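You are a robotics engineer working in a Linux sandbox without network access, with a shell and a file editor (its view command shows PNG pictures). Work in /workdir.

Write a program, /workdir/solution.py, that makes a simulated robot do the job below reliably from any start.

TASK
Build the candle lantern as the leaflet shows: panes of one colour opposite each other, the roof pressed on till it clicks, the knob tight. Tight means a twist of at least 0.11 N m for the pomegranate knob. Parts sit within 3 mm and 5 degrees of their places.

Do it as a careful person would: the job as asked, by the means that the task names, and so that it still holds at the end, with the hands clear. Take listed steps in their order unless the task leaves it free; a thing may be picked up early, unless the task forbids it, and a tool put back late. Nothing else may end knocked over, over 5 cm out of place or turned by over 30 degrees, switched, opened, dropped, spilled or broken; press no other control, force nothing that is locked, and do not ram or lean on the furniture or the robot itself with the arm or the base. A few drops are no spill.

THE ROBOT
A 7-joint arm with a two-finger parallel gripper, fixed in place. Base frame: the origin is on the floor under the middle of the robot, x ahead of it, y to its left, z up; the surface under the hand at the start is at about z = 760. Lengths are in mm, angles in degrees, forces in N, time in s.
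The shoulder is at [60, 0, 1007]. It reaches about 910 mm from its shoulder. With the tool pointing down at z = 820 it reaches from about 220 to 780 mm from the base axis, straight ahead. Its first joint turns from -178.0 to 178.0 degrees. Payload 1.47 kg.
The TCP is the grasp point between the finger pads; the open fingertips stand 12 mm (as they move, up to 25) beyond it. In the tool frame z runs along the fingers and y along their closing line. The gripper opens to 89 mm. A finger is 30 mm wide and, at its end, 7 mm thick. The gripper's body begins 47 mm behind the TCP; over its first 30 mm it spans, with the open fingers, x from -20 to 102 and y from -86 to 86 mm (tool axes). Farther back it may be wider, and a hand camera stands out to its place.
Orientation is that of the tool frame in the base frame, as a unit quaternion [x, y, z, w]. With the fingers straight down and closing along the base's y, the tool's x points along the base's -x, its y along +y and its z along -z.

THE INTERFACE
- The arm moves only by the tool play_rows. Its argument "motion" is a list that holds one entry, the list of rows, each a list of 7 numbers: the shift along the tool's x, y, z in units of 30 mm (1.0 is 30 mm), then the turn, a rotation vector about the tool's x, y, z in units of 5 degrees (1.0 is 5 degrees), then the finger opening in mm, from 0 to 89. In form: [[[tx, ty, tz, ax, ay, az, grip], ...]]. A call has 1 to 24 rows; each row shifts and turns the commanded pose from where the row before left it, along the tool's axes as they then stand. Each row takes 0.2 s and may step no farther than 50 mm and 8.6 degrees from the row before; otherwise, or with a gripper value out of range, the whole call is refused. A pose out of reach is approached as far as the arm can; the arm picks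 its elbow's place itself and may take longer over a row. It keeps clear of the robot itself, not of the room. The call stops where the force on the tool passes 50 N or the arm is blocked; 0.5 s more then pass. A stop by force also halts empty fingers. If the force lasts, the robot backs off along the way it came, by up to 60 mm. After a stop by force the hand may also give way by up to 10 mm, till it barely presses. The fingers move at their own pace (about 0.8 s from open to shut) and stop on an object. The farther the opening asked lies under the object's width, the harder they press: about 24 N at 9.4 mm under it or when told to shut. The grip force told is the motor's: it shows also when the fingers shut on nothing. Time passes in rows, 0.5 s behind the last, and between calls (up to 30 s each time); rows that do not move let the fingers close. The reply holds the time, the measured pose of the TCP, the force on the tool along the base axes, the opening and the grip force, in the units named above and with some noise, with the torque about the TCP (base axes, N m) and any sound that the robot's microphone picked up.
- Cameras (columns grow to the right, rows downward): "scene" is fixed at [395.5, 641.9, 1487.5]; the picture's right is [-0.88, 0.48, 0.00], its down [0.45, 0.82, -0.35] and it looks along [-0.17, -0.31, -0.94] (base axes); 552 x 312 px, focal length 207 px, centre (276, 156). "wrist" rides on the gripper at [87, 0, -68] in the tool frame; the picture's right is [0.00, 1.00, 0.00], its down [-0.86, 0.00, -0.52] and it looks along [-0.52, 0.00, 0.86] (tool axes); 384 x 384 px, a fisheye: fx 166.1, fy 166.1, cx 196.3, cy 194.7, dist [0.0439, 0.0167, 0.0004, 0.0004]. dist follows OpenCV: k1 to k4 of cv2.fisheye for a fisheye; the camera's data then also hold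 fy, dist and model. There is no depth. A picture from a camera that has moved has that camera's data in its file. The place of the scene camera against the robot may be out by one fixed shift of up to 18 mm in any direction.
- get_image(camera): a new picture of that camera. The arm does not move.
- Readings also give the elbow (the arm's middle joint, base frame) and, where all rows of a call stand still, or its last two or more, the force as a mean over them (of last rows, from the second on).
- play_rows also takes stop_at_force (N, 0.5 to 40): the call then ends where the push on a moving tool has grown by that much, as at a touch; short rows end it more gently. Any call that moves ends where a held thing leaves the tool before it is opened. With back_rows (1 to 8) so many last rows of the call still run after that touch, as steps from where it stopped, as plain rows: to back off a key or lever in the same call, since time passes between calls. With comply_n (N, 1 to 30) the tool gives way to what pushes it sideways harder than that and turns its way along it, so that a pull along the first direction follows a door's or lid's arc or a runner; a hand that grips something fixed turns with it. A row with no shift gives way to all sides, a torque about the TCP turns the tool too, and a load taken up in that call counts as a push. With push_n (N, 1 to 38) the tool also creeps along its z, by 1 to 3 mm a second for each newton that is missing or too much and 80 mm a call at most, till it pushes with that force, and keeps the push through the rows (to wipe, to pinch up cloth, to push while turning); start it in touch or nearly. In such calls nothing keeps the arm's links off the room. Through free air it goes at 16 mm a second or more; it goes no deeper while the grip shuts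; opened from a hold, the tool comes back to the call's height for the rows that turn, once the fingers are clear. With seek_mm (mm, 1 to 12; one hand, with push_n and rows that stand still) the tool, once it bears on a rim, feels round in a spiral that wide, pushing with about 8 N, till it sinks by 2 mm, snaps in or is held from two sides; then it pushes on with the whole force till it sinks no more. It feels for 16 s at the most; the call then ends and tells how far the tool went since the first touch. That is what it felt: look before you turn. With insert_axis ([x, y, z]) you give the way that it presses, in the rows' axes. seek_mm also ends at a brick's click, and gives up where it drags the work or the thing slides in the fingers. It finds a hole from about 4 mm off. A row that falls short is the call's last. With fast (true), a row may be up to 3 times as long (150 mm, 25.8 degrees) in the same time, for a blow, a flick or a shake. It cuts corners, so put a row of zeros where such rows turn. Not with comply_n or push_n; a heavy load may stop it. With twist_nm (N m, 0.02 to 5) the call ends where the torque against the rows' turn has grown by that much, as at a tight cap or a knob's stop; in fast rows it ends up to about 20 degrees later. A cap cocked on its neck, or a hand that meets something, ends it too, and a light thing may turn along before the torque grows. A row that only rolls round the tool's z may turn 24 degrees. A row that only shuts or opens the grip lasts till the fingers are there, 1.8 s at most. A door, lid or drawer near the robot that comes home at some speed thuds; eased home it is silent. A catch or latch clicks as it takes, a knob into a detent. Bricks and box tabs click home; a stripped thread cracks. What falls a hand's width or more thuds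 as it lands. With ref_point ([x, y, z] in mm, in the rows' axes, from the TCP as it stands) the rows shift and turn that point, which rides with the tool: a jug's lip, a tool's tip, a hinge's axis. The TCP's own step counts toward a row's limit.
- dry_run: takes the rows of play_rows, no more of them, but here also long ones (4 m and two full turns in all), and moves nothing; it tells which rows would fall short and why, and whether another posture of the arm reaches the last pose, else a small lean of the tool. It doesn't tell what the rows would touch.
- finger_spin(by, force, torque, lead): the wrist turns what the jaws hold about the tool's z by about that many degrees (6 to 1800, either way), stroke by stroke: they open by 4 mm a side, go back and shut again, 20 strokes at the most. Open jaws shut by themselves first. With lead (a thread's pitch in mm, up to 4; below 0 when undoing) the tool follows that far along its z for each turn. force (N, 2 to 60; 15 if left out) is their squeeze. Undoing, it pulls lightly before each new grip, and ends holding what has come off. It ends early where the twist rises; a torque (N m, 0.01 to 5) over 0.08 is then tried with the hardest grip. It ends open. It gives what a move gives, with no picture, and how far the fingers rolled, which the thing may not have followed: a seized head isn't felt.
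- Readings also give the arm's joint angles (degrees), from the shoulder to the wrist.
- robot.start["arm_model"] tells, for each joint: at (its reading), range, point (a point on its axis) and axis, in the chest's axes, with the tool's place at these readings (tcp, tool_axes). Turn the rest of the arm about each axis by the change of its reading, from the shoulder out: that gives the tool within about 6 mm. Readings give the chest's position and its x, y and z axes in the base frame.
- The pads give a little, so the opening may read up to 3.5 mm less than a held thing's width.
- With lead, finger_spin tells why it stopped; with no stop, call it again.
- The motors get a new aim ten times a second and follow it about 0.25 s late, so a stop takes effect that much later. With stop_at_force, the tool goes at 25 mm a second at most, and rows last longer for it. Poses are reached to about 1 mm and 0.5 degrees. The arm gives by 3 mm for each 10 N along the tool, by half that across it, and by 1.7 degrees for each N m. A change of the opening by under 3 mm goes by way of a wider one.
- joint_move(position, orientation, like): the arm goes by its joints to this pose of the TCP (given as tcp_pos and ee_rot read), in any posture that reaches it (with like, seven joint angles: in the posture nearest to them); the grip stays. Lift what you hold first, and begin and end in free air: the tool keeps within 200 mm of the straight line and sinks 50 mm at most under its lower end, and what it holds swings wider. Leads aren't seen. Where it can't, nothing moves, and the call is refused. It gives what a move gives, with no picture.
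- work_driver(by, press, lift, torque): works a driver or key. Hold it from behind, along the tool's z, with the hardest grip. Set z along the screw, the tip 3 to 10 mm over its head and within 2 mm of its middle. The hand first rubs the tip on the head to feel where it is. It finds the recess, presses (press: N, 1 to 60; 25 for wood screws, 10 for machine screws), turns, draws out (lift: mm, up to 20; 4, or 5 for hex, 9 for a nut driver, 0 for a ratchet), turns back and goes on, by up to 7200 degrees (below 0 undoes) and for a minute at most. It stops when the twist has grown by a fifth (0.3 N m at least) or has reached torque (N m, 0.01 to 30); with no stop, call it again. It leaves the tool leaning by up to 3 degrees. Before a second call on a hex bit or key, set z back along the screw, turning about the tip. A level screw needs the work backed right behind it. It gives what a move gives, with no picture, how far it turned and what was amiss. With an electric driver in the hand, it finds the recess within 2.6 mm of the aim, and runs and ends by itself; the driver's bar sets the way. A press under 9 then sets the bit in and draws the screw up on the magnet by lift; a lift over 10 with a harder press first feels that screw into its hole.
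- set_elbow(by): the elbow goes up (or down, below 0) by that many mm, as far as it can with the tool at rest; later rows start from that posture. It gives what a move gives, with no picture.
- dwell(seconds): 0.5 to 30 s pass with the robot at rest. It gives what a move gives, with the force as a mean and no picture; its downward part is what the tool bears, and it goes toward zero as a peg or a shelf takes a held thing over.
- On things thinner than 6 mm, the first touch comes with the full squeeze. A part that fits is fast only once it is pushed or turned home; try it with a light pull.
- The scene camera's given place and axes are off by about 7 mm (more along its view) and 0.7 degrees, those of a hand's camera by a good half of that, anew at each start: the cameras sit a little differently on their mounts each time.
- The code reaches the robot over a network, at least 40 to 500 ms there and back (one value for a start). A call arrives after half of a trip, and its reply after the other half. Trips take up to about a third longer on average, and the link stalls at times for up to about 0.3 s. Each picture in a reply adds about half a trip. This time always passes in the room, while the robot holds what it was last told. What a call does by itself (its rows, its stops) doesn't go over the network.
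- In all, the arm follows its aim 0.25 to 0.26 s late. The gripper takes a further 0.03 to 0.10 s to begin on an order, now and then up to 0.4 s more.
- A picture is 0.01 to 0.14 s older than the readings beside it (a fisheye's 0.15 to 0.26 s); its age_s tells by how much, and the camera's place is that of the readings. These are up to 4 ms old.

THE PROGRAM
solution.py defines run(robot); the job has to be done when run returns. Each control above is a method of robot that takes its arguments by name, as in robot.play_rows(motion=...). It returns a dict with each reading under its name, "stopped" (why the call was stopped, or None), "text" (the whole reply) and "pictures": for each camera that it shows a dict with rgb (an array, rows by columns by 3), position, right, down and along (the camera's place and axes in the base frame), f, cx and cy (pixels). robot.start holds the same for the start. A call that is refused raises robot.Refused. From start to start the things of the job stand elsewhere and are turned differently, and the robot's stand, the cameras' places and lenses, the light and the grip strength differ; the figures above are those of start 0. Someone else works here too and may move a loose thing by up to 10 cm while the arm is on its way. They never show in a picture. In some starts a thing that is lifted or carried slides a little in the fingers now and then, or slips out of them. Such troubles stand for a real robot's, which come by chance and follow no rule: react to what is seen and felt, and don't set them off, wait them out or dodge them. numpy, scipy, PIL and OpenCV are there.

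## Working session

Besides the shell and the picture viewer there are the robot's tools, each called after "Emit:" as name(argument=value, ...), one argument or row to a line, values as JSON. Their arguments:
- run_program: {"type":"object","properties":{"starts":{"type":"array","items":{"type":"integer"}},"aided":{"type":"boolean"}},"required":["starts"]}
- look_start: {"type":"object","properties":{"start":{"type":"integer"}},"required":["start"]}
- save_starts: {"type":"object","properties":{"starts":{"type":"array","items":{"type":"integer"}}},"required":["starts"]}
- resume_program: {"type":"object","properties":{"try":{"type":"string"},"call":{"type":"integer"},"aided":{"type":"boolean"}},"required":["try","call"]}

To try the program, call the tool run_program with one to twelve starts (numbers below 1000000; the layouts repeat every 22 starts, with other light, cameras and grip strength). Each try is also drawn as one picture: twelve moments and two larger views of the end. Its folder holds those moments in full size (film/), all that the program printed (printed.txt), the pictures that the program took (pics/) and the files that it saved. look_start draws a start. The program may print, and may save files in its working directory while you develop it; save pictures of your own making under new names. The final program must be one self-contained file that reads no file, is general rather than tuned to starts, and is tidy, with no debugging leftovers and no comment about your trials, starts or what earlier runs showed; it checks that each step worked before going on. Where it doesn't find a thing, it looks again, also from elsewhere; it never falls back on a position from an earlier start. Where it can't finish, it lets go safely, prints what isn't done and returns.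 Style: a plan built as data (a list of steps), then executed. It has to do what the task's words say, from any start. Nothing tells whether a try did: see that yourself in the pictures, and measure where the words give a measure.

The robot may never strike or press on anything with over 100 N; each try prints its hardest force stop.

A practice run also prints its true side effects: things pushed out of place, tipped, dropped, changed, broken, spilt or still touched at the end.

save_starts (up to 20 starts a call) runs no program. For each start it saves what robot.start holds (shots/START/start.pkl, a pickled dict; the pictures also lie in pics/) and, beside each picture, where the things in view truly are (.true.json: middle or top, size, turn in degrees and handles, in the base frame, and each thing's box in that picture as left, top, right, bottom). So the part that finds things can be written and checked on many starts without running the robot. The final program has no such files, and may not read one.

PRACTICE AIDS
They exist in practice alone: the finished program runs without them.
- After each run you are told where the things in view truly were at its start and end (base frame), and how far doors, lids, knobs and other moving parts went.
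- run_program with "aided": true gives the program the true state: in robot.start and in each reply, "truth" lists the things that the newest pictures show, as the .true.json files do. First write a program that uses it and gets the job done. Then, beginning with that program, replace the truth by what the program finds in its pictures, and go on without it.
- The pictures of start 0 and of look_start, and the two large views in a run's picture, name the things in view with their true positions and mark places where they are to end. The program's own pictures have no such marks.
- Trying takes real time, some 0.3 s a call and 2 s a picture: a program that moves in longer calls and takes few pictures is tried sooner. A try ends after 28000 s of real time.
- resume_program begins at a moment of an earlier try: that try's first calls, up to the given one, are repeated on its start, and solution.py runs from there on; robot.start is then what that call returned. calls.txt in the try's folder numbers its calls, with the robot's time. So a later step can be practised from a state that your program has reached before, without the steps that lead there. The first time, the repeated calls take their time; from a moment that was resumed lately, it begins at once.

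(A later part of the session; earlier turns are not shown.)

Emit:
run_program(
  starts=[2,3,7,8,12,13,15,18],
  aided=true,
)

```text
start 2: the program ran to its end; ended at 822 s after 461 calls; force stops 0; side effects: none; picture: runs/020_start2/film.png
truly, at the start (base frame, mm): lantern frame middle [278.0, 380.0, 819.0], turned -178.0 degrees; lantern candle middle [425.0, 340.0, 786.0], turned 102.0 degrees; red glass pane middle [80.0, 545.0, 821.0], turned -46.0 degrees; green glass pane middle [122.0, 585.0, 821.0], turned -46.0 degrees; red glass pane middle [205.0, 666.0, 821.0], turned -46.0 degrees; green glass pane middle [164.0, 626.0, 821.0], turned -46.0 degrees; lantern roof middle [491.0, 197.0, 802.0], turned -49.0 degrees; pomegranate knob middle [322.0, 241.0, 780.0], turned -158.0 degrees; glass pane board middle [143.0, 606.0, 773.0], turned -46.0 degrees
truly, at the end (base frame, mm): lantern frame middle [278.0, 380.0, 819.0], turned -178.0 degrees; green glass pane middle [276.0, 427.0, 826.0], turned -178.0 degrees; lantern roof middle [278.0, 381.0, 903.0], turned 2.0 degrees; pomegranate knob middle [278.0, 381.0, 956.0], turned -5.0 degrees; glass pane board middle [143.0, 606.0, 773.0], turned -46.0 degrees; lantern roof board middle [484.0, 216.0, 764.0], turned -45.0 degrees; lantern leaflet middle [643.0, 502.0, 893.0], turned -45.0 degrees
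21.4] y133.6 t0.1 (err [1.4 0.7 0.4] y-46 t0); []
[241]  #22 hold [0. 0. 0.] [0. 0. 0.] true [-0.7 -0.9  0.2] 0
[257]    touch [-0.   0.4  5.9] 4
[267]  #24 second red pane 0.77 [325.8 382.8 826. ] y-87.9 t0.1 (err [ 0.8  0.8 -0. ] y-88 t0); [0.6]
second red pane: in place
[277]  #26 first green pane 1.03 [164.4 626.5 821.3] y133.6 t0.3 (err [0.4 0.5 0.3] y-46 t0); []
[301]  #27 hold [0. 0. 0.] [0. 0. 0.] true [-0.9  1.1  0.2] 0
[317]    touch [ 0.5 -0.2  6.1] 4
[328]  #29 first green pane 0.82 [280.5 332.8 826.1] y-177.9 t0.1 (err [1.5 0.8 0.1] y-178 t0); [0.6]
first green pane: in place
[340]  #31 second green pane 0.99 [122.7 586.2 821.1] y133.7 t0.2 (err [0.7 1.2 0.1] y-46 t0); []
[364]  #32 hold [0. 0. 0.] [-0.  0. -0.] true [-0.4  0.8  5.7] 0
[382]    touch [-0.1 -0.1 11.5] 4
[392]  #34 second green pane 0.81 [277.  427.  826.1] y2.1 t0.2 (err [ 1.  -0.   0.1] y-178 t0); []
second green pane: in place
[409]  #36 roof 0.82 [491.4 197.3 801.7] y41.3 t0.2 (err [ 0.4  0.3 -0.3] y-49 t0); []
[430]  #37 hold [-0.6  0.2  0.7] [-0.2  0.3  0.1] true [-0.5 -0.3 -0.1] 0
[430]  #37 lantern True [ 0.8  0.4 -0. ]
[445]    heard snap [277.6, 378.8, 935.3]
[458]  #39 roof 0.90 [278.2 380.4 902.9] y92.5 t0.1 (err [ 0.2  0.4 -0.1] y3 t0); []
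roof: in place
[471]  #41 knob 0.84 [322.5 241.5 780.1] y-11.7 t0.0 (err [0.5 0.5 0.1] y-158 t0); []
[496]  #42 hold [ 0.9 -0.1 -1.6] [ 0.1  0.5 -0. ] true [-0.8 -0.  -0.6] 0
[505]    heard pop [278.0, 379.6, 972.3]
[505]    touch [-0.8  0.2  9.6] 3
knob: the roof does not click
[532]  #44 knob 0.83 [278.8 380.3 955.9] y96.4 t0.9 (err [ 0.8  0.3 -0.1] y-5 t0); []
knob: the roof does not click
[575]  #46 knob 0.85 [278.8 379.5 955.8] y96.3 t0.7 (err [ 0.8  0.5 -0.2] y-5 t0); []
knob: the roof does not click
[618]  #48 knob 0.84 [278.7 380.3 955.8] y96.2 t0.6 (err [ 0.7  0.3 -0.2] y-5 t0); []
knob: the roof does not click
[659]  #50 lantern True [0.2 1.2 0. ]
[659]  #50 knob 0.84 [278.9 381.5 955.8] y95.5 t0.9 (err [ 0.9  0.5 -0.2] y-5 t0); []
knob: the roof does not click
[703]  #52 knob 0.82 [278.8 381.4 955.8] y95.7 t1.1 (err [ 0.8  0.4 -0.2] y-5 t0); []
knob: the roof does not click
[745]  #54 knob 0.82 [278.2 381.4 955.8] y96.1 t1.3 (err [ 0.2  0.4 -0.2] y-5 t0); []
knob: the roof does not click
[790]  #56 lantern True [ 0.2 -0.9  0. ]
[790]  #56 knob 0.81 [278.3 380.4 955.9] y95.6 t0.8 (err [ 0.3  0.4 -0.1] y-5 t0); []
knob: the roof does not click
Stopped: the knob could not be fitted. Not done: knob.
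[822] cpu 125 real 1177

start 3: the program ran to its end; ended at 980 s after 521 calls; force stops 0; side effects: none; picture: runs/020_start3/film.png
truly, at the start (base frame, mm): lantern frame middle [331.0, 533.0, 819.0], turned 137.0 degrees; lantern candle middle [175.0, 461.0, 786.0], turned -96.0 degrees; red glass pane middle [49.0, 601.0, 821.0], turned -55.0 degrees; green glass pane middle [97.0, 634.0, 821.0], turned -55.0 degrees; red glass pane middle [192.0, 700.0, 821.0], turned -55.0 degrees; green glass pane middle [145.0, 667.0, 821.0], turned -55.0 degrees; lantern roof middle [431.0, 347.0, 802.0], turned -132.0 degrees; pomegranate knob middle [359.0, 234.0, 789.0], turned -74.0 degrees; lantern roof board middle [436.0, 326.0, 764.0], turned -48.0 degrees; spoon rest middle [703.0, 322.0, 774.0], turned 39.0 degrees; sponge middle [675.0, -3.0, 776.0]
truly, at the end (base frame, mm): lantern frame middle [331.0, 533.0, 819.0], turned 137.0 degrees; red glass pane middle [296.0, 565.0, 826.0], turned -133.0 degrees; green glass pane middle [299.0, 499.0, 826.0], turned -43.0 degrees; lantern roof middle [331.0, 534.0, 903.0], turned -133.0 degrees; pomegranate knob middle [331.0, 534.0, 956.0], turned 44.0 degrees; lantern leaflet middle [601.0, 623.0, 893.0], turned -40.0 degrees; lantern roof board middle [436.0, 326.0, 764.0], turned -48.0 degrees; glass pane board middle [121.0, 650.0, 773.0], turned -55.0 degrees
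r [ 527.2 -673.7  -53.5] y-55 t0); []
[348]  #38 first green pane 0.53 [673.5  -6.8 778. ] y53.3 t86.8 (err [ 528.5 -673.8  -43. ] y-55 t0); []
[396]  #44 first green pane 0.56 [673.5  -5.6 778.7] y53.6 t88.9 (err [ 528.5 -672.6  -42.3] y-55 t0); []
[410]  #46 first green pane 1.02 [ 97.7 633.4 821.2] y125.2 t0.3 (err [ 0.7 -0.6  0.2] y-55 t0); []
[435]  #47 hold [0. 0. 0.] [-0.  0. -0.] true [ 0.3 -0.5 -0.2] 0
[459]    touch [ 0.2 -0.2  5.3] 4
[470]  #49 first green pane 0.81 [299.6 498.8 825.6] y137.2 t0.2 (err [ 0.6  0.8 -0.4] y-43 t0); [0.6]
first green pane: in place
[479]  #51 second green pane 0.99 [145.3 666.6 821.1] y125.3 t0.3 (err [ 0.3 -0.4  0.1] y-55 t0); []
[502]  #52 hold [0. 0. 0.] [ 0.  0. -0.] true [ 1.1 -0.5 -0.4] 0
[520]    touch [0.1 0.4 5.3] 4
[530]  #54 second green pane 0.79 [364.2 567.4 825.4] y-43.0 t0.3 (err [ 1.2 -0.6 -0.6] y-43 t0); [0.57]
second green pane: in place
[544]  #56 roof 0.79 [431.4 346.8 800.9] y48.2 t0.1 (err [ 0.4 -0.2 -1.1] y-132 t0); []
[566]  #57 hold [-0.3  0.4 -0.2] [-0.2  0.1 -0.1] true [ 0.2 -0.5 -0.6] 0
[566]  #57 lantern True [-0.4  0.8 -0.1]
[582]    heard snap [330.4, 532.3, 934.5]
[597]  #59 roof 0.82 [332.2 532.6 903. ] y47.0 t0.1 (err [ 1.2 -0.4 -0. ] y-133 t0); [0.73]
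roof: in place
[613]  #61 knob 0.81 [359.9 233.5 788.8] y-7.8 t0.3 (err [ 0.9 -0.5 -0.2] y-74 t0); []
[636]  #62 hold [ 0.9  0.2 -1.1] [-0.   0.5 -0. ] true [ 0.4 -1.  -0.5] 1
[646]    heard pop [331.9, 532.7, 964.2]
[646]    touch [-0.   0.3  9. ] 3
knob: the roof does not click
[673]  #64 lantern True [ 1.2 -0.4 -0.1]
[673]  #64 knob 0.81 [333.  532.4 956. ] y43.0 t1.5 (err [ 1.  -0.6  0. ] y46 t0); []
knob: the roof does not click
[719]  #66 knob 0.80 [332.6 532.6 955.8] y50.0 t2.0 (err [ 1.6 -0.4 -0.2] y45 t0); []
knob: the roof does not click
[765]  #68 lantern True [-0.1  0.8 -0. ]
[765]  #68 knob 0.80 [332.5 533.5 956.1] y44.0 t2.6 (err [ 1.5 -0.5  0.1] y45 t0); []
knob: the roof does not click
[810]  #70 knob 0.81 [332.3 533.4 955.7] y41.5 t1.7 (err [ 1.3 -0.6 -0.3] y44 t0); []
knob: the roof does not click
[855]  #72 knob 0.79 [332.7 533.7 955.9] y43.2 t1.9 (err [ 0.7 -0.3 -0.1] y44 t0); []
knob: the roof does not click
[900]  #74 knob 0.80 [332.4 534.  955.8] y43.6 t2.3 (err [ 1.4 -0.  -0.2] y45 t0); []
knob: the roof does not click
[944]  #76 knob 0.80 [332.2 533.9 955.8] y50.2 t2.4 (err [ 1.2 -0.1 -0.2] y45 t0); []
knob: the roof does not click
Stopped: the knob could not be fitted. Not done: knob.
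[980] cpu 141 real 1365

start 7: the program ran to its end; ended at 925 s after 482 calls; force stops 0; side effects: none; picture: runs/020_start7/film.png
truly, at the start (base frame, mm): lantern frame middle [559.0, 287.0, 819.0], turned 5.0 degrees; lantern candle middle [419.0, 19.0, 795.0], turned -125.0 degrees; red glass pane middle [405.0, 509.0, 821.0], turned -93.0 degrees; green glass pane middle [463.0, 507.0, 821.0], turned -93.0 degrees; red glass pane middle [579.0, 501.0, 821.0], turned -93.0 degrees; green glass pane middle [521.0, 504.0, 821.0], turned -93.0 degrees; lantern roof middle [526.0, 130.0, 800.0], turned -11.0 degrees; pomegranate knob middle [450.0, 331.0, 780.0], turned -142.0 degrees; lantern roof board middle [487.0, 19.0, 764.0], turned -98.0 degrees; spoon rest middle [675.0, -220.0, 774.0], turned -6.0 degrees; sponge middle [425.0, -430.0, 776.0]
truly, at the end (base frame, mm): lantern frame middle [559.0, 287.0, 819.0], turned 5.0 degrees; red glass pane middle [555.0, 334.0, 826.0], turned -175.0 degrees; green glass pane middle [512.0, 283.0, 826.0], turned -85.0 degrees; lantern roof middle [560.0, 288.0, 903.0], turned 5.0 degrees; pomegranate knob middle [560.0, 288.0, 956.0], turned 173.0 degrees; glass pane board middle [491.0, 505.0, 773.0], turned -92.0 degrees; lantern roof board middle [487.0, 19.0, 764.0], turned -98.0 degrees; lantern leaflet middle [843.0, 54.0, 893.0], turned -91.0 degrees; silicone spatula middle [897.0, 445.0, 854.0], turned 73.0 degrees; glass measuring jug middle [898.0, 421.0, 809.0], turned -132.0 degrees
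truly, parts that move: left hot plate heat dial turns from 210 (shut) to 0 (open) degrees: 210 at the start, 210 to 210 on the way, 210 at the end
d pane 0.79 [563.4 239.8 825.9] y-174.7 t0.4 (err [ 1.4 -0.2 -0.1] y-175 t0); [0.59]
second red pane: in place
[316]  #26 first green pane 1.03 [521.4 503.4 821.1] y87.6 t0.3 (err [ 0.4 -0.6  0.1] y-93 t0); []
[338]  #27 hold [0. 0. 0.] [0. 0. 0.] true [0.7 0.2 0.3] 0
[361]    touch [0.2 0.1 5.6] 4
[373]  #29 first green pane 0.82 [512.2 282.2 825.8] y95.0 t0.2 (err [ 0.2  0.2 -0.2] y-85 t0); [0.57]
first green pane: in place
[384]  #31 second green pane 1.01 [463.3 506.  821. ] y87.6 t0.3 (err [ 0.3 -1.   0. ] y-93 t0); []
[410]  #32 hold [0. 0. 0.] [0. 0. 0.] true [ 2.4 -0.4 15.4] 0
[431]    touch [ 0.1 -0.7 21.4] 4
[441]  #34 second green pane 0.82 [606.5 291.5 825.6] y-84.9 t0.2 (err [ 0.5 -0.5 -0.4] y-85 t0); [0.81, 0.56]
second green pane: in place
[456]  #36 roof 0.81 [525.8 129.3 800. ] y-11.1 t7.3 (err [-0.2 -0.7 -0. ] y-11 t7); []
[479]  #37 hold [-0.3  0.3 -0.1] [-0.1 -0.5 -0.1] true [ 0.2 -0.4 -0.8] 0
[487]    touch [ 0.3 -0.3  0.6] 3
[489]    heard snap [558.9, 286.9, 934.7]
[505]  #39 roof 0.84 [559.3 286.  902.7] y5.2 t0.1 (err [ 0.3 -1.  -0.3] y5 t0); []
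roof: in place
[519]  #41 knob 0.79 [450.6 330.4 781.1] y11.6 t0.1 (err [ 0.6 -0.6  1.1] y-142 t0); []
[519]   no way
[519]   way [509.8  40.5 794.3 121.1 -12.9   7.8] [513.8  -6.1 801.1  -2.1   0.5 -15. ] [ 3.4  0.  33.2] 30.0
[570]  #42 hold [1.1 0.2 0.3] [-0.1 -0.6  0.1] true [ 0.3 -1.1  1.4] 1
[581]    touch [-0.5  0.2  7.3] 2.5
[597]  #44 knob 0.80 [565.9 -53.4 788.5] y13.5 t0.5 (err [-0.1 -0.4 -0.5] y48 t0); []
[620]  #45 hold [ 1.   0.1 -1.3] [0.  0.3 0. ] true [ 0.6 -0.7 -0.9] 1
[635]    heard pop [560.3, 286.3, 966.4]
[635]    touch [ 0.1  1.  11.1] 3
knob: the roof does not click
[663]  #47 lantern True [ 0.9  0.1 -0.1]
[663]  #47 knob 0.85 [560.4 286.4 955.5] y4.8 t1.4 (err [ 0.4 -0.6 -0.5] y173 t0); []
knob: the roof does not click
[709]  #49 knob 0.85 [560.3 286.3 955.7] y4.8 t1.3 (err [ 0.3 -0.7 -0.3] y173 t0); []
knob: the roof does not click
[754]  #51 knob 0.83 [560.3 286.4 955.8] y3.5 t1.2 (err [ 0.3 -0.6 -0.2] y173 t0); []
knob: the roof does not click
[799]  #53 knob 0.86 [560.3 286.6 955.6] y2.3 t1.0 (err [ 0.3 -1.4 -0.4] y173 t0); []
knob: the roof does not click
[844]  #55 knob 0.82 [560.2 286.9 955.6] y5.5 t0.8 (err [ 0.2 -1.1 -0.4] y173 t0); []
knob: the roof does not click
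[889]  #57 knob 0.87 [560.3 286.7 955.5] y5.8 t1.2 (err [ 0.3 -0.3 -0.5] y173 t0); []
knob: the roof does not click
Stopped: the knob could not be fitted. Not done: knob.
[925] cpu 144 real 1328

start 8: the program ran to its end; ended at 778 s after 368 calls; force stops 0; side effects: none; picture: runs/020_start8/film.png
truly, at the start (base frame, mm): lantern frame middle [408.0, 193.0, 819.0], turned 116.0 degrees; lantern candle middle [337.0, -212.0, 790.0], turned 74.0 degrees; red glass pane middle [356.0, 463.0, 821.0], turned -88.0 degrees; green glass pane middle [414.0, 466.0, 821.0], turned -88.0 degrees; red glass pane middle [530.0, 471.0, 821.0], turned -88.0 degrees; green glass pane middle [472.0, 468.0, 821.0], turned -88.0 degrees; lantern roof middle [490.0, -100.0, 802.0], turned -82.0 degrees; pomegranate knob middle [453.0, 39.0, 775.0], turned 159.0 degrees; glass pane board middle [443.0, 467.0, 773.0], turned -88.0 degrees
truly, at the end (base frame, mm): lantern frame middle [408.0, 193.0, 819.0], turned 116.0 degrees; red glass pane middle [387.0, 236.0, 826.0], turned -154.0 degrees; lantern roof middle [408.0, 193.0, 903.0], turned -64.0 degrees; pomegranate knob middle [408.0, 193.0, 956.0], turned -115.0 degrees; glass pane board middle [443.0, 467.0, 773.0], turned -87.0 degrees; lantern roof board middle [445.0, -90.0, 764.0], turned -90.0 degrees; lantern leaflet middle [767.0, 6.0, 893.0], turned -94.0 degrees
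26 first green pane 1.02 [472.6 467.4 821. ] y92.9 t0.4 (err [ 0.6 -0.6  0. ] y-87 t0); []
[367]  #27 hold [0. 0. 0.] [-0. -0. -0.] true [0.5 0.  0.1] 0
[385]    touch [ 0.1 -0.4  6. ] 4
[398]  #29 first green pane 0.80 [366.2 172.4 826.2] y116.0 t0.2 (err [ 0.2 -0.6  0.2] y-64 t0); []
first green pane: in place
[412]  #31 second green pane 0.97 [414.5 465.  820.8] y92.9 t0.3 (err [ 0.5 -1.  -0.2] y-87 t0); []
[437]  #32 hold [0. 0. 0.] [0. 0. 0.] true [1.3 0.5 0. ] 0
[437]  #32 lantern True [ 0.4 -0.8 -0. ]
[456]    touch [0.1 0.3 5.3] 4
[469]  #34 second green pane 0.81 [449.9 214.  825.9] y-63.7 t0.1 (err [-0.1  0.  -0.1] y-64 t0); [0.73, 0.44]
second green pane: in place
[485]  #36 roof 0.82 [ 490.6 -100.8  801.6] y8.2 t0.2 (err [ 0.6 -0.8 -0.4] y-82 t0); [0.4]
[511]  #37 hold [-1.2  0.2  0.5] [ 0.   0.2 -0.2] true [-0.1 -0.9 -0.4] 0
[525]    heard snap [407.9, 193.5, 935.6]
[542]  #39 roof 0.85 [408.3 192.5 903.3] y26.2 t0.0 (err [ 0.3 -0.5  0.3] y-64 t0); [0.79]
roof: in place
[556]  #41 knob 0.81 [453.1  38.6 775. ] y154.8 t73.0 (err [ 0.1 -0.4 -0. ] y159 t73); []
[556]    dry would fall short: row 14 (row 14: the arm would meet the robot's body; short by 6.0 mm and 3.0 degrees; no clear posture reaches the last pose from he
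[556]   no way
[604]  #42 hold [0.7 0.1 0. ] [ 0. -1.  0.] true [-0.1  0.4  0.6] 73
[613]    touch [-0.3  0.8  7. ] 2.5
[629]  #44 knob 0.83 [ 485.9 -153.2  784.5] y29.3 t73.3 (err [ 0.9 -0.2  0.5] y40 t73); []
[629]    dry would fall short: row 14 (row 14: joint 5 at its end (1 is at the shoulder); short by 17.0 mm and 10.0 degrees; no clear posture reaches the last pose
[629]   way [457.9 -20.3 799.5 -40.4  15.1 -17.8] [319.8 -27.1 799.9  -2.7  -2.4  49.9] [-12.4   0.   30.9] 30.0
[665]  #45 hold [0.1 0.2 0.8] [0. 0. 0.] true [-0.1  0.1  0.4] 0
[672]    touch [-0.8  0.2  6.1] 2.5
[691]  #47 knob 0.79 [ 354.7 -152.2  789.4] y2.0 t0.4 (err [ 0.7 -1.2  0.4] y92 t0); []
[717]  #48 hold [ 0.6  0.2 -0.1] [ 0.  1. -0.] true [-0.4 -1.4  0.5] 0
[717]  #48 lantern True [ 0.5  0.6 -0. ]
[735]    heard pop [407.4, 193.4, 966.2]
[735]    touch [-0.2  0.3  8.3] 3
knob: the roof does not click
knob: the arm could not reach that far
knob: the arm could not reach that far
knob: the arm could not reach that far
knob: the arm could not reach that far
knob: the arm could not reach that far
Stopped: the knob could not be fitted. Not done: knob.
The hand could not be drawn back all the way: the arm could not reach that far.
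[777] cpu 128 real 1086

start 12: the program ran to its end; ended at 361 s after 207 calls; force stops 0; side effects: none; picture: runs/020_start12/film.png
truly, at the start (base frame, mm): lantern frame middle [358.0, 396.0, 819.0], turned -114.0 degrees; lantern candle middle [426.0, 199.0, 790.0], turned -75.0 degrees; red glass pane middle [117.0, 606.0, 821.0], turned -30.0 degrees; green glass pane middle [146.0, 656.0, 821.0], turned -30.0 degrees; red glass pane middle [205.0, 756.0, 821.0], turned -30.0 degrees; green glass pane middle [175.0, 706.0, 821.0], turned -30.0 degrees; lantern roof middle [556.0, 342.0, 802.0], turned 113.0 degrees; pomegranate knob middle [614.0, 211.0, 789.0], turned 83.0 degrees; glass pane board middle [161.0, 681.0, 773.0], turned -30.0 degrees
truly, at the end (base frame, mm): lantern frame middle [358.0, 396.0, 819.0], turned -114.0 degrees; lantern candle middle [358.0, 397.0, 800.0], turned -31.0 degrees; red glass pane middle [315.0, 416.0, 826.0], turned -114.0 degrees; green glass pane middle [146.0, 656.0, 821.0], turned -30.0 degrees; red glass pane middle [74.0, 547.0, 767.0], turned -29.0 degrees; green glass pane middle [175.0, 706.0, 821.0], turned -30.0 degrees; lantern roof middle [556.0, 342.0, 802.0], turned 113.0 degrees; pomegranate knob middle [614.0, 211.0, 789.0], turned 83.0 degrees; glass pane board middle [161.0, 681.0, 773.0], turned -30.0 degrees
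 [-0.5  0.   5.5] 3
[143]    touch [ 0.5 -0.   7.9] 3
[154]    touch [0.1 0.4 4.9] 4
[168]  #14 candle 0.93 [358.5 398.  800. ] y-1.7 t0.1 (err [0.5 1.  0. ] y-31 t0); []
candle: in place
[180]  #16 first red pane 1.09 [117.3 607.2 821.1] y149.7 t0.4 (err [0.3 1.2 0.1] y-30 t0); [0.38]
[202]  #17 hold [0. 0. 0.] [-0.  0. -0.] true [-1.1 -0.1 -0.4] 0
[218]    touch [-0.2  0.5  4.7] 4
[229]  #19 first red pane 0.76 [315.8 417.1 826. ] y66.0 t0.3 (err [0.8 1.1 0. ] y-114 t0); []
first red pane: in place
[240]  #21 second red pane 1.02 [205.5 758.  820.4] y149.7 t0.4 (err [ 0.5  2.  -0.6] y-30 t0); [0.49]
[240]   no way
[240]   way [770.6  79.2 845.7 -19.5  -6.9  19.2] [609.8  84.7 844.6 -25.   -8.5  18.1] [-0.  -1.2 77.3] 84.0
[269]  #22 hold [0. 0. 0.] [ 0. -0. -0.] true [-1.7  0.1 -1.5] 0
[273]    touch [ 0.3  0.1 24.7] 2.5
[286]  #24 second red pane 0.92 [ 74.8 547.9 766.5] y151.4 t82.0 (err [ 0.8  0.9 -0.5] y-29 t97); [0.46]
[296]  #26 second red pane 0.96 [ 74.7 547.9 766.6] y151.4 t82.3 (err [ 0.7  0.9 -0.4] y-29 t97); []
[296]   no way
[296]   no way
second red pane: there is no way to grip the second red pane as it lies
[307]  #28 second red pane 0.96 [ 74.8 547.9 766.7] y151.4 t82.4 (err [ 0.8  0.9 -0.3] y-29 t97); []
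[307]   no way
[307]   no way
second red pane: there is no way to grip the second red pane as it lies
[316]  #30 second red pane 0.96 [ 74.7 548.  767.3] y151.4 t82.4 (err [0.7 1.  0.3] y-29 t97); []
[316]   no way
[316]   no way
second red pane: there is no way to grip the second red pane as it lies
[327]  #32 second red pane 0.96 [ 74.5 547.9 766.9] y151.4 t82.4 (err [ 0.5  0.9 -0.1] y-29 t97); []
[327]   no way
[327]   no way
second red pane: there is no way to grip the second red pane as it lies
[337]  #34 second red pane 0.96 [ 74.6 548.  767.3] y151.4 t82.3 (err [0.6 1.  0.3] y-29 t97); []
[337]   no way
[337]   no way
second red pane: there is no way to grip the second red pane as it lies
[347]  #36 second red pane 0.96 [ 74.6 548.1 767.2] y151.4 t82.3 (err [0.6 1.1 0.2] y-29 t97); []
[347]   no way
[347]   no way
second red pane: there is no way to grip the second red pane as it lies
[357]  #38 second red pane 0.96 [ 74.7 547.9 766.7] y151.4 t82.3 (err [ 0.7  0.9 -0.3] y-29 t97); []
[357]   no way
[357]   no way
second red pane: there is no way to grip the second red pane as it lies
Stopped: the second red pane could not be fitted. Not done: second red pane, first green pane, second green pane, roof, knob.
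[361] cpu 81 real 615

start 13: the program ran to its end; ended at 915 s after 490 calls; force stops 0; side effects: none; picture: runs/020_start13/film.png
truly, at the start (base frame, mm): lantern frame middle [297.0, 296.0, 819.0], turned -36.0 degrees; lantern candle middle [386.0, 230.0, 786.0], turned 134.0 degrees; red glass pane middle [97.0, 495.0, 821.0], turned -63.0 degrees; green glass pane middle [149.0, 522.0, 821.0], turned -63.0 degrees; red glass pane middle [252.0, 575.0, 821.0], turned -63.0 degrees; green glass pane middle [200.0, 549.0, 821.0], turned -63.0 degrees; lantern roof middle [585.0, 51.0, 799.0], turned 128.0 degrees; pomegranate knob middle [444.0, 274.0, 775.0], turned 18.0 degrees; lantern roof board middle [520.0, 181.0, 764.0], turned -45.0 degrees; lantern leaflet middle [685.0, 492.0, 893.0], turned -38.0 degrees; glass pane board middle [175.0, 535.0, 773.0], turned -63.0 degrees
truly, at the end (base frame, mm): lantern frame middle [297.0, 295.0, 819.0], turned -35.0 degrees; green glass pane middle [270.0, 257.0, 826.0], turned 145.0 degrees; red glass pane middle [336.0, 268.0, 826.0], turned -125.0 degrees; lantern roof middle [298.0, 294.0, 903.0], turned 145.0 degrees; pomegranate knob middle [298.0, 294.0, 956.0], turned -7.0 degrees; lantern roof board middle [520.0, 181.0, 764.0], turned -45.0 degrees; glass pane board middle [173.0, 534.0, 773.0], turned -63.0 degrees
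] y-63 t0); []
[380]  #32 hold [0. 0. 0.] [ 0. -0.  0.] true [-1.2 -0.4 -0.1] 0
[400]    touch [ 0.4 -0.4  5.9] 4
[411]  #34 second green pane 0.79 [326.1 331.4 825.5] y-36.4 t0.2 (err [ 0.1 -1.6 -0.5] y144 t0); [0.6]
second green pane: in place
[427]  #36 roof 0.80 [585.5  50.4 797.3] y38.2 t5.1 (err [ 0.5 -0.6 -1.7] y128 t5); []
[449]  #37 hold [-0.9  0.2  0.2] [ 0.4  0.7 -0.2] true [ 0.7 -0.4 -1.2] 1
[458]    heard snap [298.0, 296.5, 936.1]
[473]  #39 roof 0.82 [317.8 322.8 819.6] y143.5 t133.8 (err [ 20.8  26.8 -83.4] y143 t0); []
[473]   no way
[473]   no way
roof: there is no way to grip the roof as it lies
[488]  #41 lantern True [1.4 0.1 0. ]
[488]  #41 roof 0.41 [298.4 295.7 903.2] y53.6 t0.7 (err [-8.6  6.7 -3.8] y144 t4); []
[502]  #43 roof 0.72 [297.7 293.8 902.5] y54.5 t0.3 (err [ 0.7 -1.2 -0.5] y144 t0); []
[514]  #45 lantern True [-1.4 -1.  -0. ]
[514]  #45 roof 0.79 [297.9 293.9 902.9] y54.4 t0.2 (err [ 0.9 -1.1 -0.1] y144 t0); [0.62, 0.55]
roof: in place
[529]  #47 knob 0.82 [443.6 273.1 774.7] y-133.0 t73.1 (err [-0.4 -0.9 -0.3] y18 t73); []
[529]   way [475.6  35.5 792.8 107.  -11.3 -11.6] [370.3  23.1 793.8  22.   24.4  60.2] [-18.2   0.   24.6] 30.0
[570]  #48 hold [ 0.4  0.2 -0.2] [ 0.  -0.2 -0. ] true [-0.3 -0.3  0.3] 1
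[579]    touch [-0.2  0.2  6.2] 2.5
[596]  #50 knob 0.80 [413.3 157.3 790.1] y-0.4 t0.0 (err [ 0.3 -1.7  1.1] y-125 t0); []
[617]  #51 hold [0.6 0.1 0.9] [ 0.1  0.3 -0. ] true [ 0.6 -0.5  1.2] 1
[632]    heard pop [296.9, 294.3, 966.2]
[632]    touch [-0.5  0.   8.2] 3
knob: the roof does not click
[660]  #53 lantern True [ 0.8  0.1 -0.1]
[660]  #53 knob 0.84 [298.7 294.  955.9] y57.6 t1.5 (err [ 0.7 -1.  -0.1] y-7 t0); []
knob: the roof does not click
[703]  #55 knob 0.82 [298.6 294.4 955.7] y54.4 t0.8 (err [ 0.6 -1.6 -0.3] y-7 t0); []
knob: the roof does not click
[748]  #57 lantern True [-0.8 -0.5  0. ]
[748]  #57 knob 0.82 [298.  294.  955.7] y57.1 t1.6 (err [ 1.  -1.  -0.3] y-7 t0); []
knob: the roof does not click
[792]  #59 lantern True [-0.8 -0.4 -0. ]
[792]  #59 knob 0.82 [297.3 293.6 955.8] y57.1 t1.7 (err [ 0.3 -1.4 -0.2] y-7 t0); []
knob: the roof does not click
[836]  #61 knob 0.80 [297.5 293.3 955.9] y56.3 t1.0 (err [ 0.5 -0.7 -0.1] y-7 t0); []
knob: the roof does not click
[880]  #63 lantern True [0.7 0.6 0.1]
[880]  #63 knob 0.82 [298.3 294.2 956.2] y55.4 t0.7 (err [ 0.3 -0.8  0.2] y-7 t0); []
knob: the roof does not click
Stopped: the knob could not be fitted. Not done: knob.
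[915] cpu 141 real 1267

start 15: the program ran to its end; ended at 208 s after 88 calls; force stops 0; side effects: none; picture: runs/020_start15/film.png
truly, at the start (base frame, mm): lantern frame middle [277.0, 365.0, 819.0], turned 50.0 degrees; lantern candle middle [325.0, 282.0, 780.0], turned -130.0 degrees; red glass pane middle [115.0, 592.0, 821.0], turned -70.0 degrees; green glass pane middle [170.0, 612.0, 821.0], turned -70.0 degrees; red glass pane middle [279.0, 652.0, 821.0], turned -70.0 degrees; green glass pane middle [224.0, 632.0, 821.0], turned -70.0 degrees; lantern roof middle [531.0, 263.0, 802.0], turned 154.0 degrees; pomegranate knob middle [401.0, 389.0, 780.0], turned 95.0 degrees; glass pane board middle [197.0, 622.0, 773.0], turned -70.0 degrees
truly, at the end (base frame, mm): lantern frame middle [277.0, 365.0, 819.0], turned 50.0 degrees; lantern candle middle [325.0, 282.0, 780.0], turned -130.0 degrees; red glass pane middle [115.0, 592.0, 821.0], turned -70.0 degrees; green glass pane middle [170.0, 612.0, 821.0], turned -70.0 degrees; red glass pane middle [279.0, 652.0, 821.0], turned -70.0 degrees; green glass pane middle [224.0, 632.0, 821.0], turned -70.0 degrees; lantern roof middle [531.0, 263.0, 802.0], turned 154.0 degrees; pomegranate knob middle [401.0, 389.0, 780.0], turned 95.0 degrees; lantern roof board middle [528.0, 262.0, 764.0], turned -48.0 degrees
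[59] calib 0.85 [275.9 365.1 819.1] y49.9 t0.0 (err [-1.1  0.1  0.1] y50 t0) [-0.4  0.7 -4.6] [-2.   1.6 -0.1]
[59] stock {'frame': (275, 365), 'rack': (195, 622), 'candle': (323, 281), 'first red pane': (115, 590), 'second red pane': (276, 652), 'first green pane': (168, 610), 'second green pane': (221, 631), 'roof': (530, 263), 'knob': (400, 388)} ['rack', 'spare']
[100]  #11 candle 0.92 [324.  282.  778.8] y-130.2 t90.5 (err [-1.  -0.  -1.2] y-130 t90); []
[100]   no way
[100]   no way
candle: there is no way to grip the candle as it lies
[114]  #13 candle 0.91 [323.7 282.  778.9] y-129.9 t90.1 (err [-1.3  0.  -1.1] y-130 t90); []
[114]   no way
[114]   no way
candle: there is no way to grip the candle as it lies
[130]  #15 candle 0.92 [323.9 282.1 779. ] y-130.0 t90.1 (err [-1.1  0.1 -1. ] y-130 t90); []
[130]   no way
[130]   no way
candle: there is no way to grip the candle as it lies
[143]  #17 candle 0.92 [324.  281.9 778.9] y-130.0 t90.5 (err [-1.  -0.1 -1.1] y-130 t90); []
[143]   no way
[143]   no way
candle: there is no way to grip the candle as it lies
[158]  #19 candle 0.92 [324.1 281.9 779.2] y-129.9 t90.5 (err [-0.9 -0.1 -0.8] y-130 t90); []
[158]   no way
[158]   no way
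candle: there is no way to grip the candle as it lies
[172]  #21 candle 0.92 [323.9 281.8 779. ] y-130.2 t90.4 (err [-1.1 -0.2 -1. ] y-130 t90); []
[172]   no way
[172]   no way
candle: there is no way to grip the candle as it lies
[185]  #23 candle 0.92 [323.9 281.9 778.9] y-130.2 t90.1 (err [-1.1 -0.1 -1.1] y-130 t90); []
[185]   no way
[185]   no way
candle: there is no way to grip the candle as it lies
[200]  #25 candle 0.93 [324.  281.9 778.9] y-130.0 t90.3 (err [-1.  -0.1 -1.1] y-130 t90); []
[200]   no way
[200]   no way
candle: there is no way to grip the candle as it lies
Stopped: the candle could not be fitted. Not done: candle, first red pane, second red pane, first green pane, second green pane, roof, knob.
[208] cpu 106 real 456

start 18: the program ran to its end; ended at 639 s after 347 calls; force stops 0; side effects: none; picture: runs/020_start18/film.png
truly, at the start (base frame, mm): lantern frame middle [404.0, 437.0, 819.0], turned -37.0 degrees; lantern candle middle [459.0, 300.0, 790.0], turned 150.0 degrees; red glass pane middle [154.0, 528.0, 821.0], turned -38.0 degrees; green glass pane middle [190.0, 574.0, 821.0], turned -38.0 degrees; red glass pane middle [261.0, 666.0, 821.0], turned -38.0 degrees; green glass pane middle [225.0, 620.0, 821.0], turned -38.0 degrees; lantern roof middle [590.0, 74.0, 800.0], turned 179.0 degrees; pomegranate knob middle [322.0, 345.0, 780.0], turned 7.0 degrees; lantern roof board middle [542.0, 214.0, 764.0], turned -42.0 degrees
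truly, at the end (base frame, mm): lantern frame middle [404.0, 437.0, 819.0], turned -37.0 degrees; lantern candle middle [404.0, 438.0, 800.0], turned 119.0 degrees; red glass pane middle [442.0, 409.0, 826.0], turned -126.0 degrees; green glass pane middle [165.0, 544.0, 788.0], turned -37.0 degrees; red glass pane middle [366.0, 465.0, 826.0], turned -127.0 degrees; green glass pane middle [231.0, 628.0, 821.0], turned -37.0 degrees; pomegranate knob middle [322.0, 345.0, 780.0], turned 7.0 degrees; glass pane board middle [213.0, 605.0, 773.0], turned -37.0 degrees; craft stick middle [166.0, 852.0, 761.0], turned -47.0 degrees; craft stick middle [182.0, 853.0, 761.0], turned -46.0 degrees; craft stick middle [207.0, 871.0, 761.0], turned -43.0 degrees; craft stick middle [181.0, 875.0, 761.0], turned -45.0 degrees
.5  0.2 -0. ] 0
[390]    touch [0.4 0.6 5.4] 4
[401]  #40 second red pane 0.80 [441.2 409.  825.8] y-125.8 t0.2 (err [-0.8 -0.  -0.2] y-126 t0); []
second red pane: in place
[412]  #42 first green pane 0.71 [200.6 578.4 819.4] y142.5 t0.3 (err [10.6  4.4 -1.6] y-38 t0); []
[440]  #43 hold [0. 0. 0.] [ 0. -0.  0.] true [ 7.1 -0.4 -1.4] 0
[455]    touch [0.7 0.5 6.6] 3
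[466]    touch [-0.6  0.2  6.5] 3
[474]    touch [-0.2 -0.1  6.3] 3
[484]    touch [-0.  -0.   6.4] 3
[495]    touch [0.7 0.2 6.4] 3
[506]    touch [1.  0.8 6.5] 3
[512]    touch [ 1.  -0.2  6.2] 3
[518]    touch [0.5 0.3 6.5] 3
first green pane: the first green pane does not go into its seat
[532]  #44 hold [0. 0. 0.] [ 0. -0.  0.] true [ 7.1  1.2 -2.1] 1
[536]    touch [ 0.1  0.6 23.8] 2.5
[548]  #46 first green pane 0.93 [164.3 542.7 788.2] y142.7 t89.3 (err [-0.7 -1.3  0.2] y-37 t90); []
[561]  #48 first green pane 0.96 [164.6 543.  788.6] y142.6 t90.0 (err [-0.4 -1.   0.6] y-37 t90); [0.53]
[561]   no way
[561]   no way
first green pane: there is no way to grip the first green pane as it lies
[573]  #50 first green pane 0.95 [164.6 542.9 788.7] y142.6 t89.8 (err [-0.4 -1.1  0.7] y-37 t90); [0.56, 0.48]
[573]   no way
[573]   no way
first green pane: there is no way to grip the first green pane as it lies
[585]  #52 first green pane 0.95 [164.6 542.9 788.5] y142.6 t89.7 (err [-0.4 -1.1  0.5] y-37 t90); [0.48, 0.45]
[585]   no way
[585]   no way
first green pane: there is no way to grip the first green pane as it lies
[597]  #54 first green pane 0.95 [164.5 542.7 788.3] y142.6 t89.7 (err [-0.5 -1.3  0.3] y-37 t90); [0.53]
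[597]   no way
[597]   no way
first green pane: there is no way to grip the first green pane as it lies
[609]  #56 first green pane 0.94 [164.5 542.9 788.6] y142.6 t89.8 (err [-0.5 -1.1  0.6] y-37 t90); [0.45, 0.37]
[609]   no way
[609]   no way
first green pane: there is no way to grip the first green pane as it lies
[621]  #58 first green pane 0.95 [164.4 542.8 788.5] y142.6 t90.0 (err [-0.6 -1.2  0.5] y-37 t90); [0.46, 0.37]
[621]   no way
[621]   no way
first green pane: there is no way to grip the first green pane as it lies
[634]  #60 first green pane 0.95 [164.4 542.9 788.4] y142.6 t89.9 (err [-0.6 -1.1  0.4] y-37 t90); [0.55, 0.37]
[634]   no way
[634]   no way
first green pane: there is no way to grip the first green pane as it lies
Stopped: the first green pane could not be fitted. Not done: first green pane, second green pane, roof, knob.
[639] cpu 127 real 942
```

```bash
cd /workdir && grep -n "slipped\|stopped\|Refused\|met some" runs/020_*/printed.txt | cut -c1-200 | head -20; grep -h calib runs/020_*/printed.txt; echo; head -34 runs/020_start18/printed.txt | cut -c1-250; echo; sed -n '2p;18,26p' runs/020_start3/printed.txt | cut -c1-260; echo; head -14 runs/020_start12/printed.txt | cut -c1-200
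```

```text
[60] calib 0.84 [358.7 397.3 819.7] y66.0 t0.1 (err [0.7 1.3 0.7] y-114 t0) [2.4 1.4 8.5] [-1.8 -1.4 -1.4]
[58] calib 0.81 [297.7 295.  819.1] y53.8 t0.1 (err [ 0.7 -1.   0.1] y-36 t0) [3.3 2.5 1.8] [ 3.2  1.  -0.6]
[59] calib 0.85 [275.9 365.1 819.1] y49.9 t0.0 (err [-1.1  0.1  0.1] y50 t0) [-0.4  0.7 -4.6] [-2.   1.6 -0.1]
[60] calib 0.88 [402.8 436.2 819.6] y53.5 t0.0 (err [-1.2 -0.8  0.6] y-37 t0) [ 0.6 -2.9  9.7] [0.6 3.  1.2]
[57] calib 0.86 [278.1 380.4 819.6] y92.2 t0.0 (err [0.1 0.4 0.6] y-178 t0) [-1.1 -3.5  9.1] [-5.8  3.8 -0.8]
[59] calib 0.79 [332.  532.9 819.6] y46.8 t0.1 (err [ 1.  -0.1  0.6] y137 t0) [ 2.2 -1.4  1.9] [ 0.6  0.8 -2.2]
[62] calib 0.86 [559.3 286.1 819.4] y5.1 t0.0 (err [ 0.3 -0.9  0.4] y5 t0) [1.9 3.3 0.6] [-3.8  3.4  1. ]
[65] calib 0.86 [408.  192.6 819.5] y26.0 t0.0 (err [ 0.  -0.4  0.5] y116 t0) [-0.9 -2.1 -1.9] [ 2.7  2.1 -2. ]

[60] calib 0.88 [402.8 436.2 819.6] y53.5 t0.0 (err [-1.2 -0.8  0.6] y-37 t0) [ 0.6 -2.9  9.7] [0.6 3.  1.2]
[60] stock {'frame': (402, 436), 'rack': (174, 555), 'candle': (458, 299), 'first red pane': (154, 528), 'second red pane': (279, 694), 'first green pane': (189, 574), 'second green pane': (224, 620), 'roof': (588, 74), 'knob': (322, 344)} ['rack', '
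[101]  #11 candle 0.80 [458.4 299.1 790.3] y9.3 t15.7 (err [-0.6 -0.9  0.3] y150 t17); []
[101]   way [497.4  37.4 805.1  45.9 -15.4   3.1] [554.7  51.8 815.2   1.6   0.   -0. ] [ 0.  -0.  41.4] 40.0
[128]  #12 hold [-1.2 -0.1  0.2] [ 0.  -0.7 -0. ] true [ 0.3 -0.1  0.1] 1
[144]    touch [ 0.1 -0.4  4.7] 4
[159]  #14 candle 0.91 [402.9 436.9 799.9] y51.5 t0.5 (err [-1.1 -1.1 -0.1] y119 t0); []
candle: in place
[174]  #16 first red pane 0.58 [168.4 534.6 820.4] y143.6 t0.0 (err [14.4  6.6 -0.6] y-38 t0); []
[185]  #18 first red pane 0.85 [259.9 666.  820.7] y142.9 t0.1 (err [-1.1 -0.  -0.3] y-38 t0); [0.78, 0.42]
[199]  #20 first red pane 0.94 [260.  665.5 821.3] y142.3 t0.1 (err [-1.  -0.5  0.3] y-38 t0); []
[224]  #21 hold [0. 0. 0.] [-0.  0.  0.] true [ 0.9 -0.5  0.1] 0
[247]    touch [ 0.3 -0.1  5.2] 4
[258]  #23 first red pane 0.74 [365.7 463.9 826.1] y53.5 t0.2 (err [-0.3 -1.1  0.1] y-127 t0); [0.4]
first red pane: in place
[272]  #25 second red pane []
[282]  #27 second red pane 0.46 [121.1 495.  773.8] y52.5 t89.5 (err [-32.9 -33.  -47.2] y-38 t0); [0.46, 0.35]
[295]  #29 second red pane []
[308]  #31 second red pane []
[350]  #37 second red pane 0.96 [153.6 527.6 821.1] y142.5 t0.3 (err [-0.4 -0.4  0.1] y-38 t0); []
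[373]  #38 hold [0. 0. 0.] [-0.  0. -0.] true [ 1.5  0.2 -0. ] 0
[390]    touch [0.4 0.6 5.4] 4
[401]  #40 second red pane 0.80 [441.2 409.  825.8] y-125.8 t0.2 (err [-0.8 -0.  -0.2] y-126 t0); []
second red pane: in place
[412]  #42 first green pane 0.71 [200.6 578.4 819.4] y142.5 t0.3 (err [10.6  4.4 -1.6] y-38 t0); []
[440]  #43 hold [0. 0. 0.] [ 0. -0.  0.] true [ 7.1 -0.4 -1.4] 0
[455]    touch [0.7 0.5 6.6] 3
[466]    touch [-0.6  0.2  6.5] 3
[474]    touch [-0.2 -0.1  6.3] 3
[484]    touch [-0.  -0.   6.4] 3
[495]    touch [0.7 0.2 6.4] 3
[506]    touch [1.  0.8 6.5] 3
[512]    touch [ 1.  -0.2  6.2] 3
[518]    touch [0.5 0.3 6.5] 3

[59] stock {'frame': (331, 532), 'rack': (121, 649), 'candle': (178, 458), 'first red pane': (54, 595), 'second red pane': (192, 700), 'first green pane': (673, -10), 'second green pane': (144, 665), 'roof': (431, 346), 'knob': (359, 232)} ['rack', 'spare']
second red pane: in place
[284]  #26 first green pane 0.57 [673.   -6.2 776.7] y54.3 t87.9 (err [ 528.  -673.2  -44.3] y-55 t0); []
[295]  #28 first green pane 0.60 [680.1   1.  777.2] y52.6 t98.1 (err [ 535.1 -666.   -43.8] y-55 t0); []
[306]  #30 first green pane 0.62 [673.1  -6.8 774.3] y53.5 t88.1 (err [ 528.1 -673.8  -46.7] y-55 t0); []
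[306]   no way
[306]   no way
first green pane: there is no way to grip the first green pane as it lies
[316]  #32 first green pane 0.61 [673.3  -6.6 775.3] y53.3 t88.9 (err [ 528.3 -673.6  -45.7] y-55 t0); []
[316]   no way

[60] calib 0.84 [358.7 397.3 819.7] y66.0 t0.1 (err [0.7 1.3 0.7] y-114 t0) [2.4 1.4 8.5] [-1.8 -1.4 -1.4]
[60] stock {'frame': (358, 397), 'rack': (161, 683), 'candle': (426, 200), 'first red pane': (117, 608), 'second red pane': (205, 758), 'first green pane': (146, 658), 'second green pane': (175, 708),
[100]  #11 candle 0.86 [426.9 200.8 789.4] y5.5 t14.3 (err [ 0.9  1.8 -0.6] y-75 t15); []
[100]   way [414.6  28.6 804.3  -7.2   3.7  13.8] [496.9  53.  815.4  13.1   0.1   0.1] [ 0.  -0.  41.4] 40.0
[124]  #12 hold [-1.2 -0.  -0.1] [-0.1  0.4  0. ] true [-1.4 -0.4 -0.6] 1
[124]  #12 lantern True [-0.5  0.7  0. ]
[137]    touch [-0.5  0.   5.5] 3
[143]    touch [ 0.5 -0.   7.9] 3
[154]    touch [0.1 0.4 4.9] 4
[168]  #14 candle 0.93 [358.5 398.  800. ] y-1.7 t0.1 (err [0.5 1.  0. ] y-31 t0); []
candle: in place
[180]  #16 first red pane 1.09 [117.3 607.2 821.1] y149.7 t0.4 (err [0.3 1.2 0.1] y-30 t0); [0.38]
[202]  #17 hold [0. 0. 0.] [-0.  0. -0.] true [-1.1 -0.1 -0.4] 0
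[218]    touch [-0.2  0.5  4.7] 4
```

```bash
cd /workdir && cat > solution.py <<'E'
import numpy as np
from scipy.spatial.transform import Rotation as Rot
def say(tag,d): print(tag, d['time_s'], d['tcp_pos'], d.get('mean force'), d.get('heard'), (d.get('stopped') or '')[:20])
def truth(robot):
    d=robot.get_image(camera='wrist')
    t=d['truth']; t=t['things'] if isinstance(t,dict) else t
    print([(x['centre'],x['yaw'],x['tilt']) for x in t if 'knob' in x['name'] or x['name'] in('lantern roof',)])
def run(robot):
    d=robot.start
    R=Rot.from_quat(d['ee_rot']).as_matrix()
    def mv(v,n=3,m=1,**k): return robot.play_rows(motion=[[[*(R.T@np.array(v)/30/m).tolist(),0,0,0,0]]*m+[[0,0,0,0,0,0,0]]*n],**k)
    say('down',mv([0,0,-9],m=6)); truth(robot)
    for h in (6,9,12,16,24):
        say(f'up {h}',mv([0,0,h],m=4)); truth(robot)
        say('down',mv([0,0,-h-6],m=12)); say('relax',mv([0,0,6])); truth(robot)
E
```

```text
(no output)
```

Emit:
resume_program(
  try="018_start2",
  call=92,
  aided=true,
)

```text
start 2: the program ran to its end; ended at 216 s after 27 calls; force stops 0; side effects: lantern knob is still touched; picture: runs/021_start2/film.png
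truly, at the start (base frame, mm): lantern frame middle [278.0, 380.0, 819.0], turned -178.0 degrees; lantern candle middle [425.0, 340.0, 786.0], turned 102.0 degrees; red glass pane middle [80.0, 545.0, 821.0], turned -46.0 degrees; green glass pane middle [122.0, 585.0, 821.0], turned -46.0 degrees; red glass pane middle [205.0, 666.0, 821.0], turned -46.0 degrees; green glass pane middle [164.0, 626.0, 821.0], turned -46.0 degrees; lantern roof middle [491.0, 197.0, 802.0], turned -49.0 degrees; pomegranate knob middle [322.0, 241.0, 780.0], turned -158.0 degrees; glass pane board middle [143.0, 606.0, 773.0], turned -46.0 degrees
truly, at the end (base frame, mm): lantern frame middle [278.0, 380.0, 819.0], turned -178.0 degrees; lantern candle middle [425.0, 340.0, 786.0], turned 102.0 degrees; red glass pane middle [80.0, 545.0, 821.0], turned -46.0 degrees; green glass pane middle [122.0, 585.0, 821.0], turned -46.0 degrees; red glass pane middle [205.0, 666.0, 821.0], turned -46.0 degrees; green glass pane middle [164.0, 626.0, 821.0], turned -46.0 degrees; lantern roof middle [278.0, 379.0, 903.0], turned 2.0 degrees; pomegranate knob middle [278.0, 379.0, 956.0], turned 7.0 degrees; glass pane board middle [143.0, 606.0, 773.0], turned -46.0 degrees; lantern roof board middle [484.0, 216.0, 764.0], turned -45.0 degrees; lantern leaflet middle [643.0, 502.0, 893.0], turned -45.0 degrees
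down 178.6 [279.0, 379.3, 966.5] [-1.92, 1.0, 3.04] pop 
[([278.0, 380.0, 903.0], 2.0, 0), ([278.0, 380.0, 956.0], 8.0, 0)]
up 6 180.8 [278.8, 378.6, 969.2] [-0.52, 0.48, -2.51] None 
[([278.0, 379.0, 906.0], 2.0, 0), ([278.0, 379.0, 959.0], 8.0, 0)]
down 184.6 [279.0, 379.5, 966.4] [-4.46, -3.41, 13.97] None 
relax 186.0 [279.0, 379.5, 966.4] [-2.56, 1.33, 3.44] None 
[([278.0, 380.0, 903.0], 2.0, 0), ([278.0, 380.0, 956.0], 8.0, 0)]
up 9 188.1 [279.3, 378.2, 972.6] [-0.07, 0.07, -2.33] None 
[([279.0, 378.0, 909.0], 2.0, 0), ([279.0, 378.0, 962.0], 8.0, 0)]
down 191.8 [279.0, 378.8, 966.5] [-4.11, -3.82, 14.03] None 
relax 193.3 [279.0, 378.7, 966.5] [-1.77, 2.14, 2.42] None 
[([278.0, 379.0, 903.0], 2.0, 0), ([278.0, 379.0, 956.0], 8.0, 0)]
up 12 195.5 [279.3, 378.1, 976.2] [-0.32, -0.14, -2.24] None 
[([279.0, 378.0, 913.0], 2.0, 0), ([279.0, 378.0, 965.0], 7.0, 0)]
down 199.3 [279.1, 378.9, 966.2] [-3.89, -2.77, 12.06] None 
relax 200.7 [279.1, 378.8, 966.2] [-1.73, 1.46, 1.9] None 
[([278.0, 379.0, 903.0], 2.0, 0), ([278.0, 379.0, 956.0], 7.0, 0)]
up 16 202.8 [280.0, 378.1, 980.7] [-0.14, -0.1, -2.18] None 
[([279.0, 379.0, 917.0], 3.0, 0), ([279.0, 379.0, 970.0], 7.0, 0)]
down 206.6 [279.1, 379.2, 966.4] [-5.06, -3.22, 11.52] None 
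relax 208.0 [279.2, 379.2, 966.4] [-3.72, -0.96, 1.89] None 
[([278.0, 380.0, 903.0], 2.0, 0), ([278.0, 380.0, 956.0], 7.0, 0)]
up 24 210.1 [280.5, 378.8, 988.6] [0.12, -0.17, -2.1] None 
[([280.0, 379.0, 925.0], 2.0, 0), ([280.0, 379.0, 978.0], 7.0, 0)]
down 213.9 [279.1, 379.2, 966.3] [-5.25, -3.02, 11.16] None 
relax 215.3 [279.1, 379.2, 966.3] [-4.13, -0.97, 3.5] None 
[([278.0, 379.0, 903.0], 2.0, 0), ([278.0, 379.0, 956.0], 7.0, 0)]
```

```bash
cd /workdir && cat > dev/x_head.py <<'E'
import numpy as np
from scipy.spatial.transform import Rotation as Rot
def say(tag,d): print(tag, d['time_s'], d['tcp_pos'], d.get('mean force'), d['gripper_width'], d['grip_force'], d.get('heard'), (d.get('stopped') or '')[:20])
class X:
    def __init__(s,robot): s.r=robot; s.d=robot.start; s.g=0
    def truth(s):
        d=s.r.get_image(camera='wrist')
        t=d['truth']; t=t['things'] if isinstance(t,dict) else t
        print([(x['centre'],x['yaw'],x['tilt']) for x in t if 'knob' in x['name'] or x['name'] in('lantern roof',)])
    def mv(s,tag,v=(0,0,0),n=3,m=1,g=None,roll=0,**k):
        if g is not None: s.g=g
        R=Rot.from_quat(s.d['ee_rot']).as_matrix()
        s.d=s.r.play_rows(motion=[[[*(R.T@np.array(v)/30/m).tolist(),0,0,roll/m/5,s.g]]*m+[[0,0,0,0,0,0,s.g]]*n],**k); say(tag,s.d); return s.d
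    def yaw(s):
        R=Rot.from_quat(s.d['ee_rot']).as_matrix(); return np.degrees(np.arctan2(R[1,0],R[0,0]))
E
cp dev/x_head.py solution.py; cat >> solution.py <<'E'
def run(robot):
    x=X(robot)
    x.mv('down',[0,0,-9],m=6)
    x.mv('turn',m=16,roll=x.yaw()-2-((x.yaw()-2)//90-1)*90); print(x.yaw())
    x.mv('open',g=56); x.truth()
    x.mv('lower',[0,0,936-x.d['tcp_pos'][2]],m=6)
    x.mv('grip',g=0,n=0)
    x.mv('press',[0,0,-9],m=6); x.mv('relax',[0,0,9])
    for h in (6,12):
        x.mv(f'up {h}',[0,0,h],m=4); x.truth()
        x.mv('down',[0,0,-h-9],m=12); x.mv('relax',[0,0,9]); x.truth()
E
```

```text
(no output)
```

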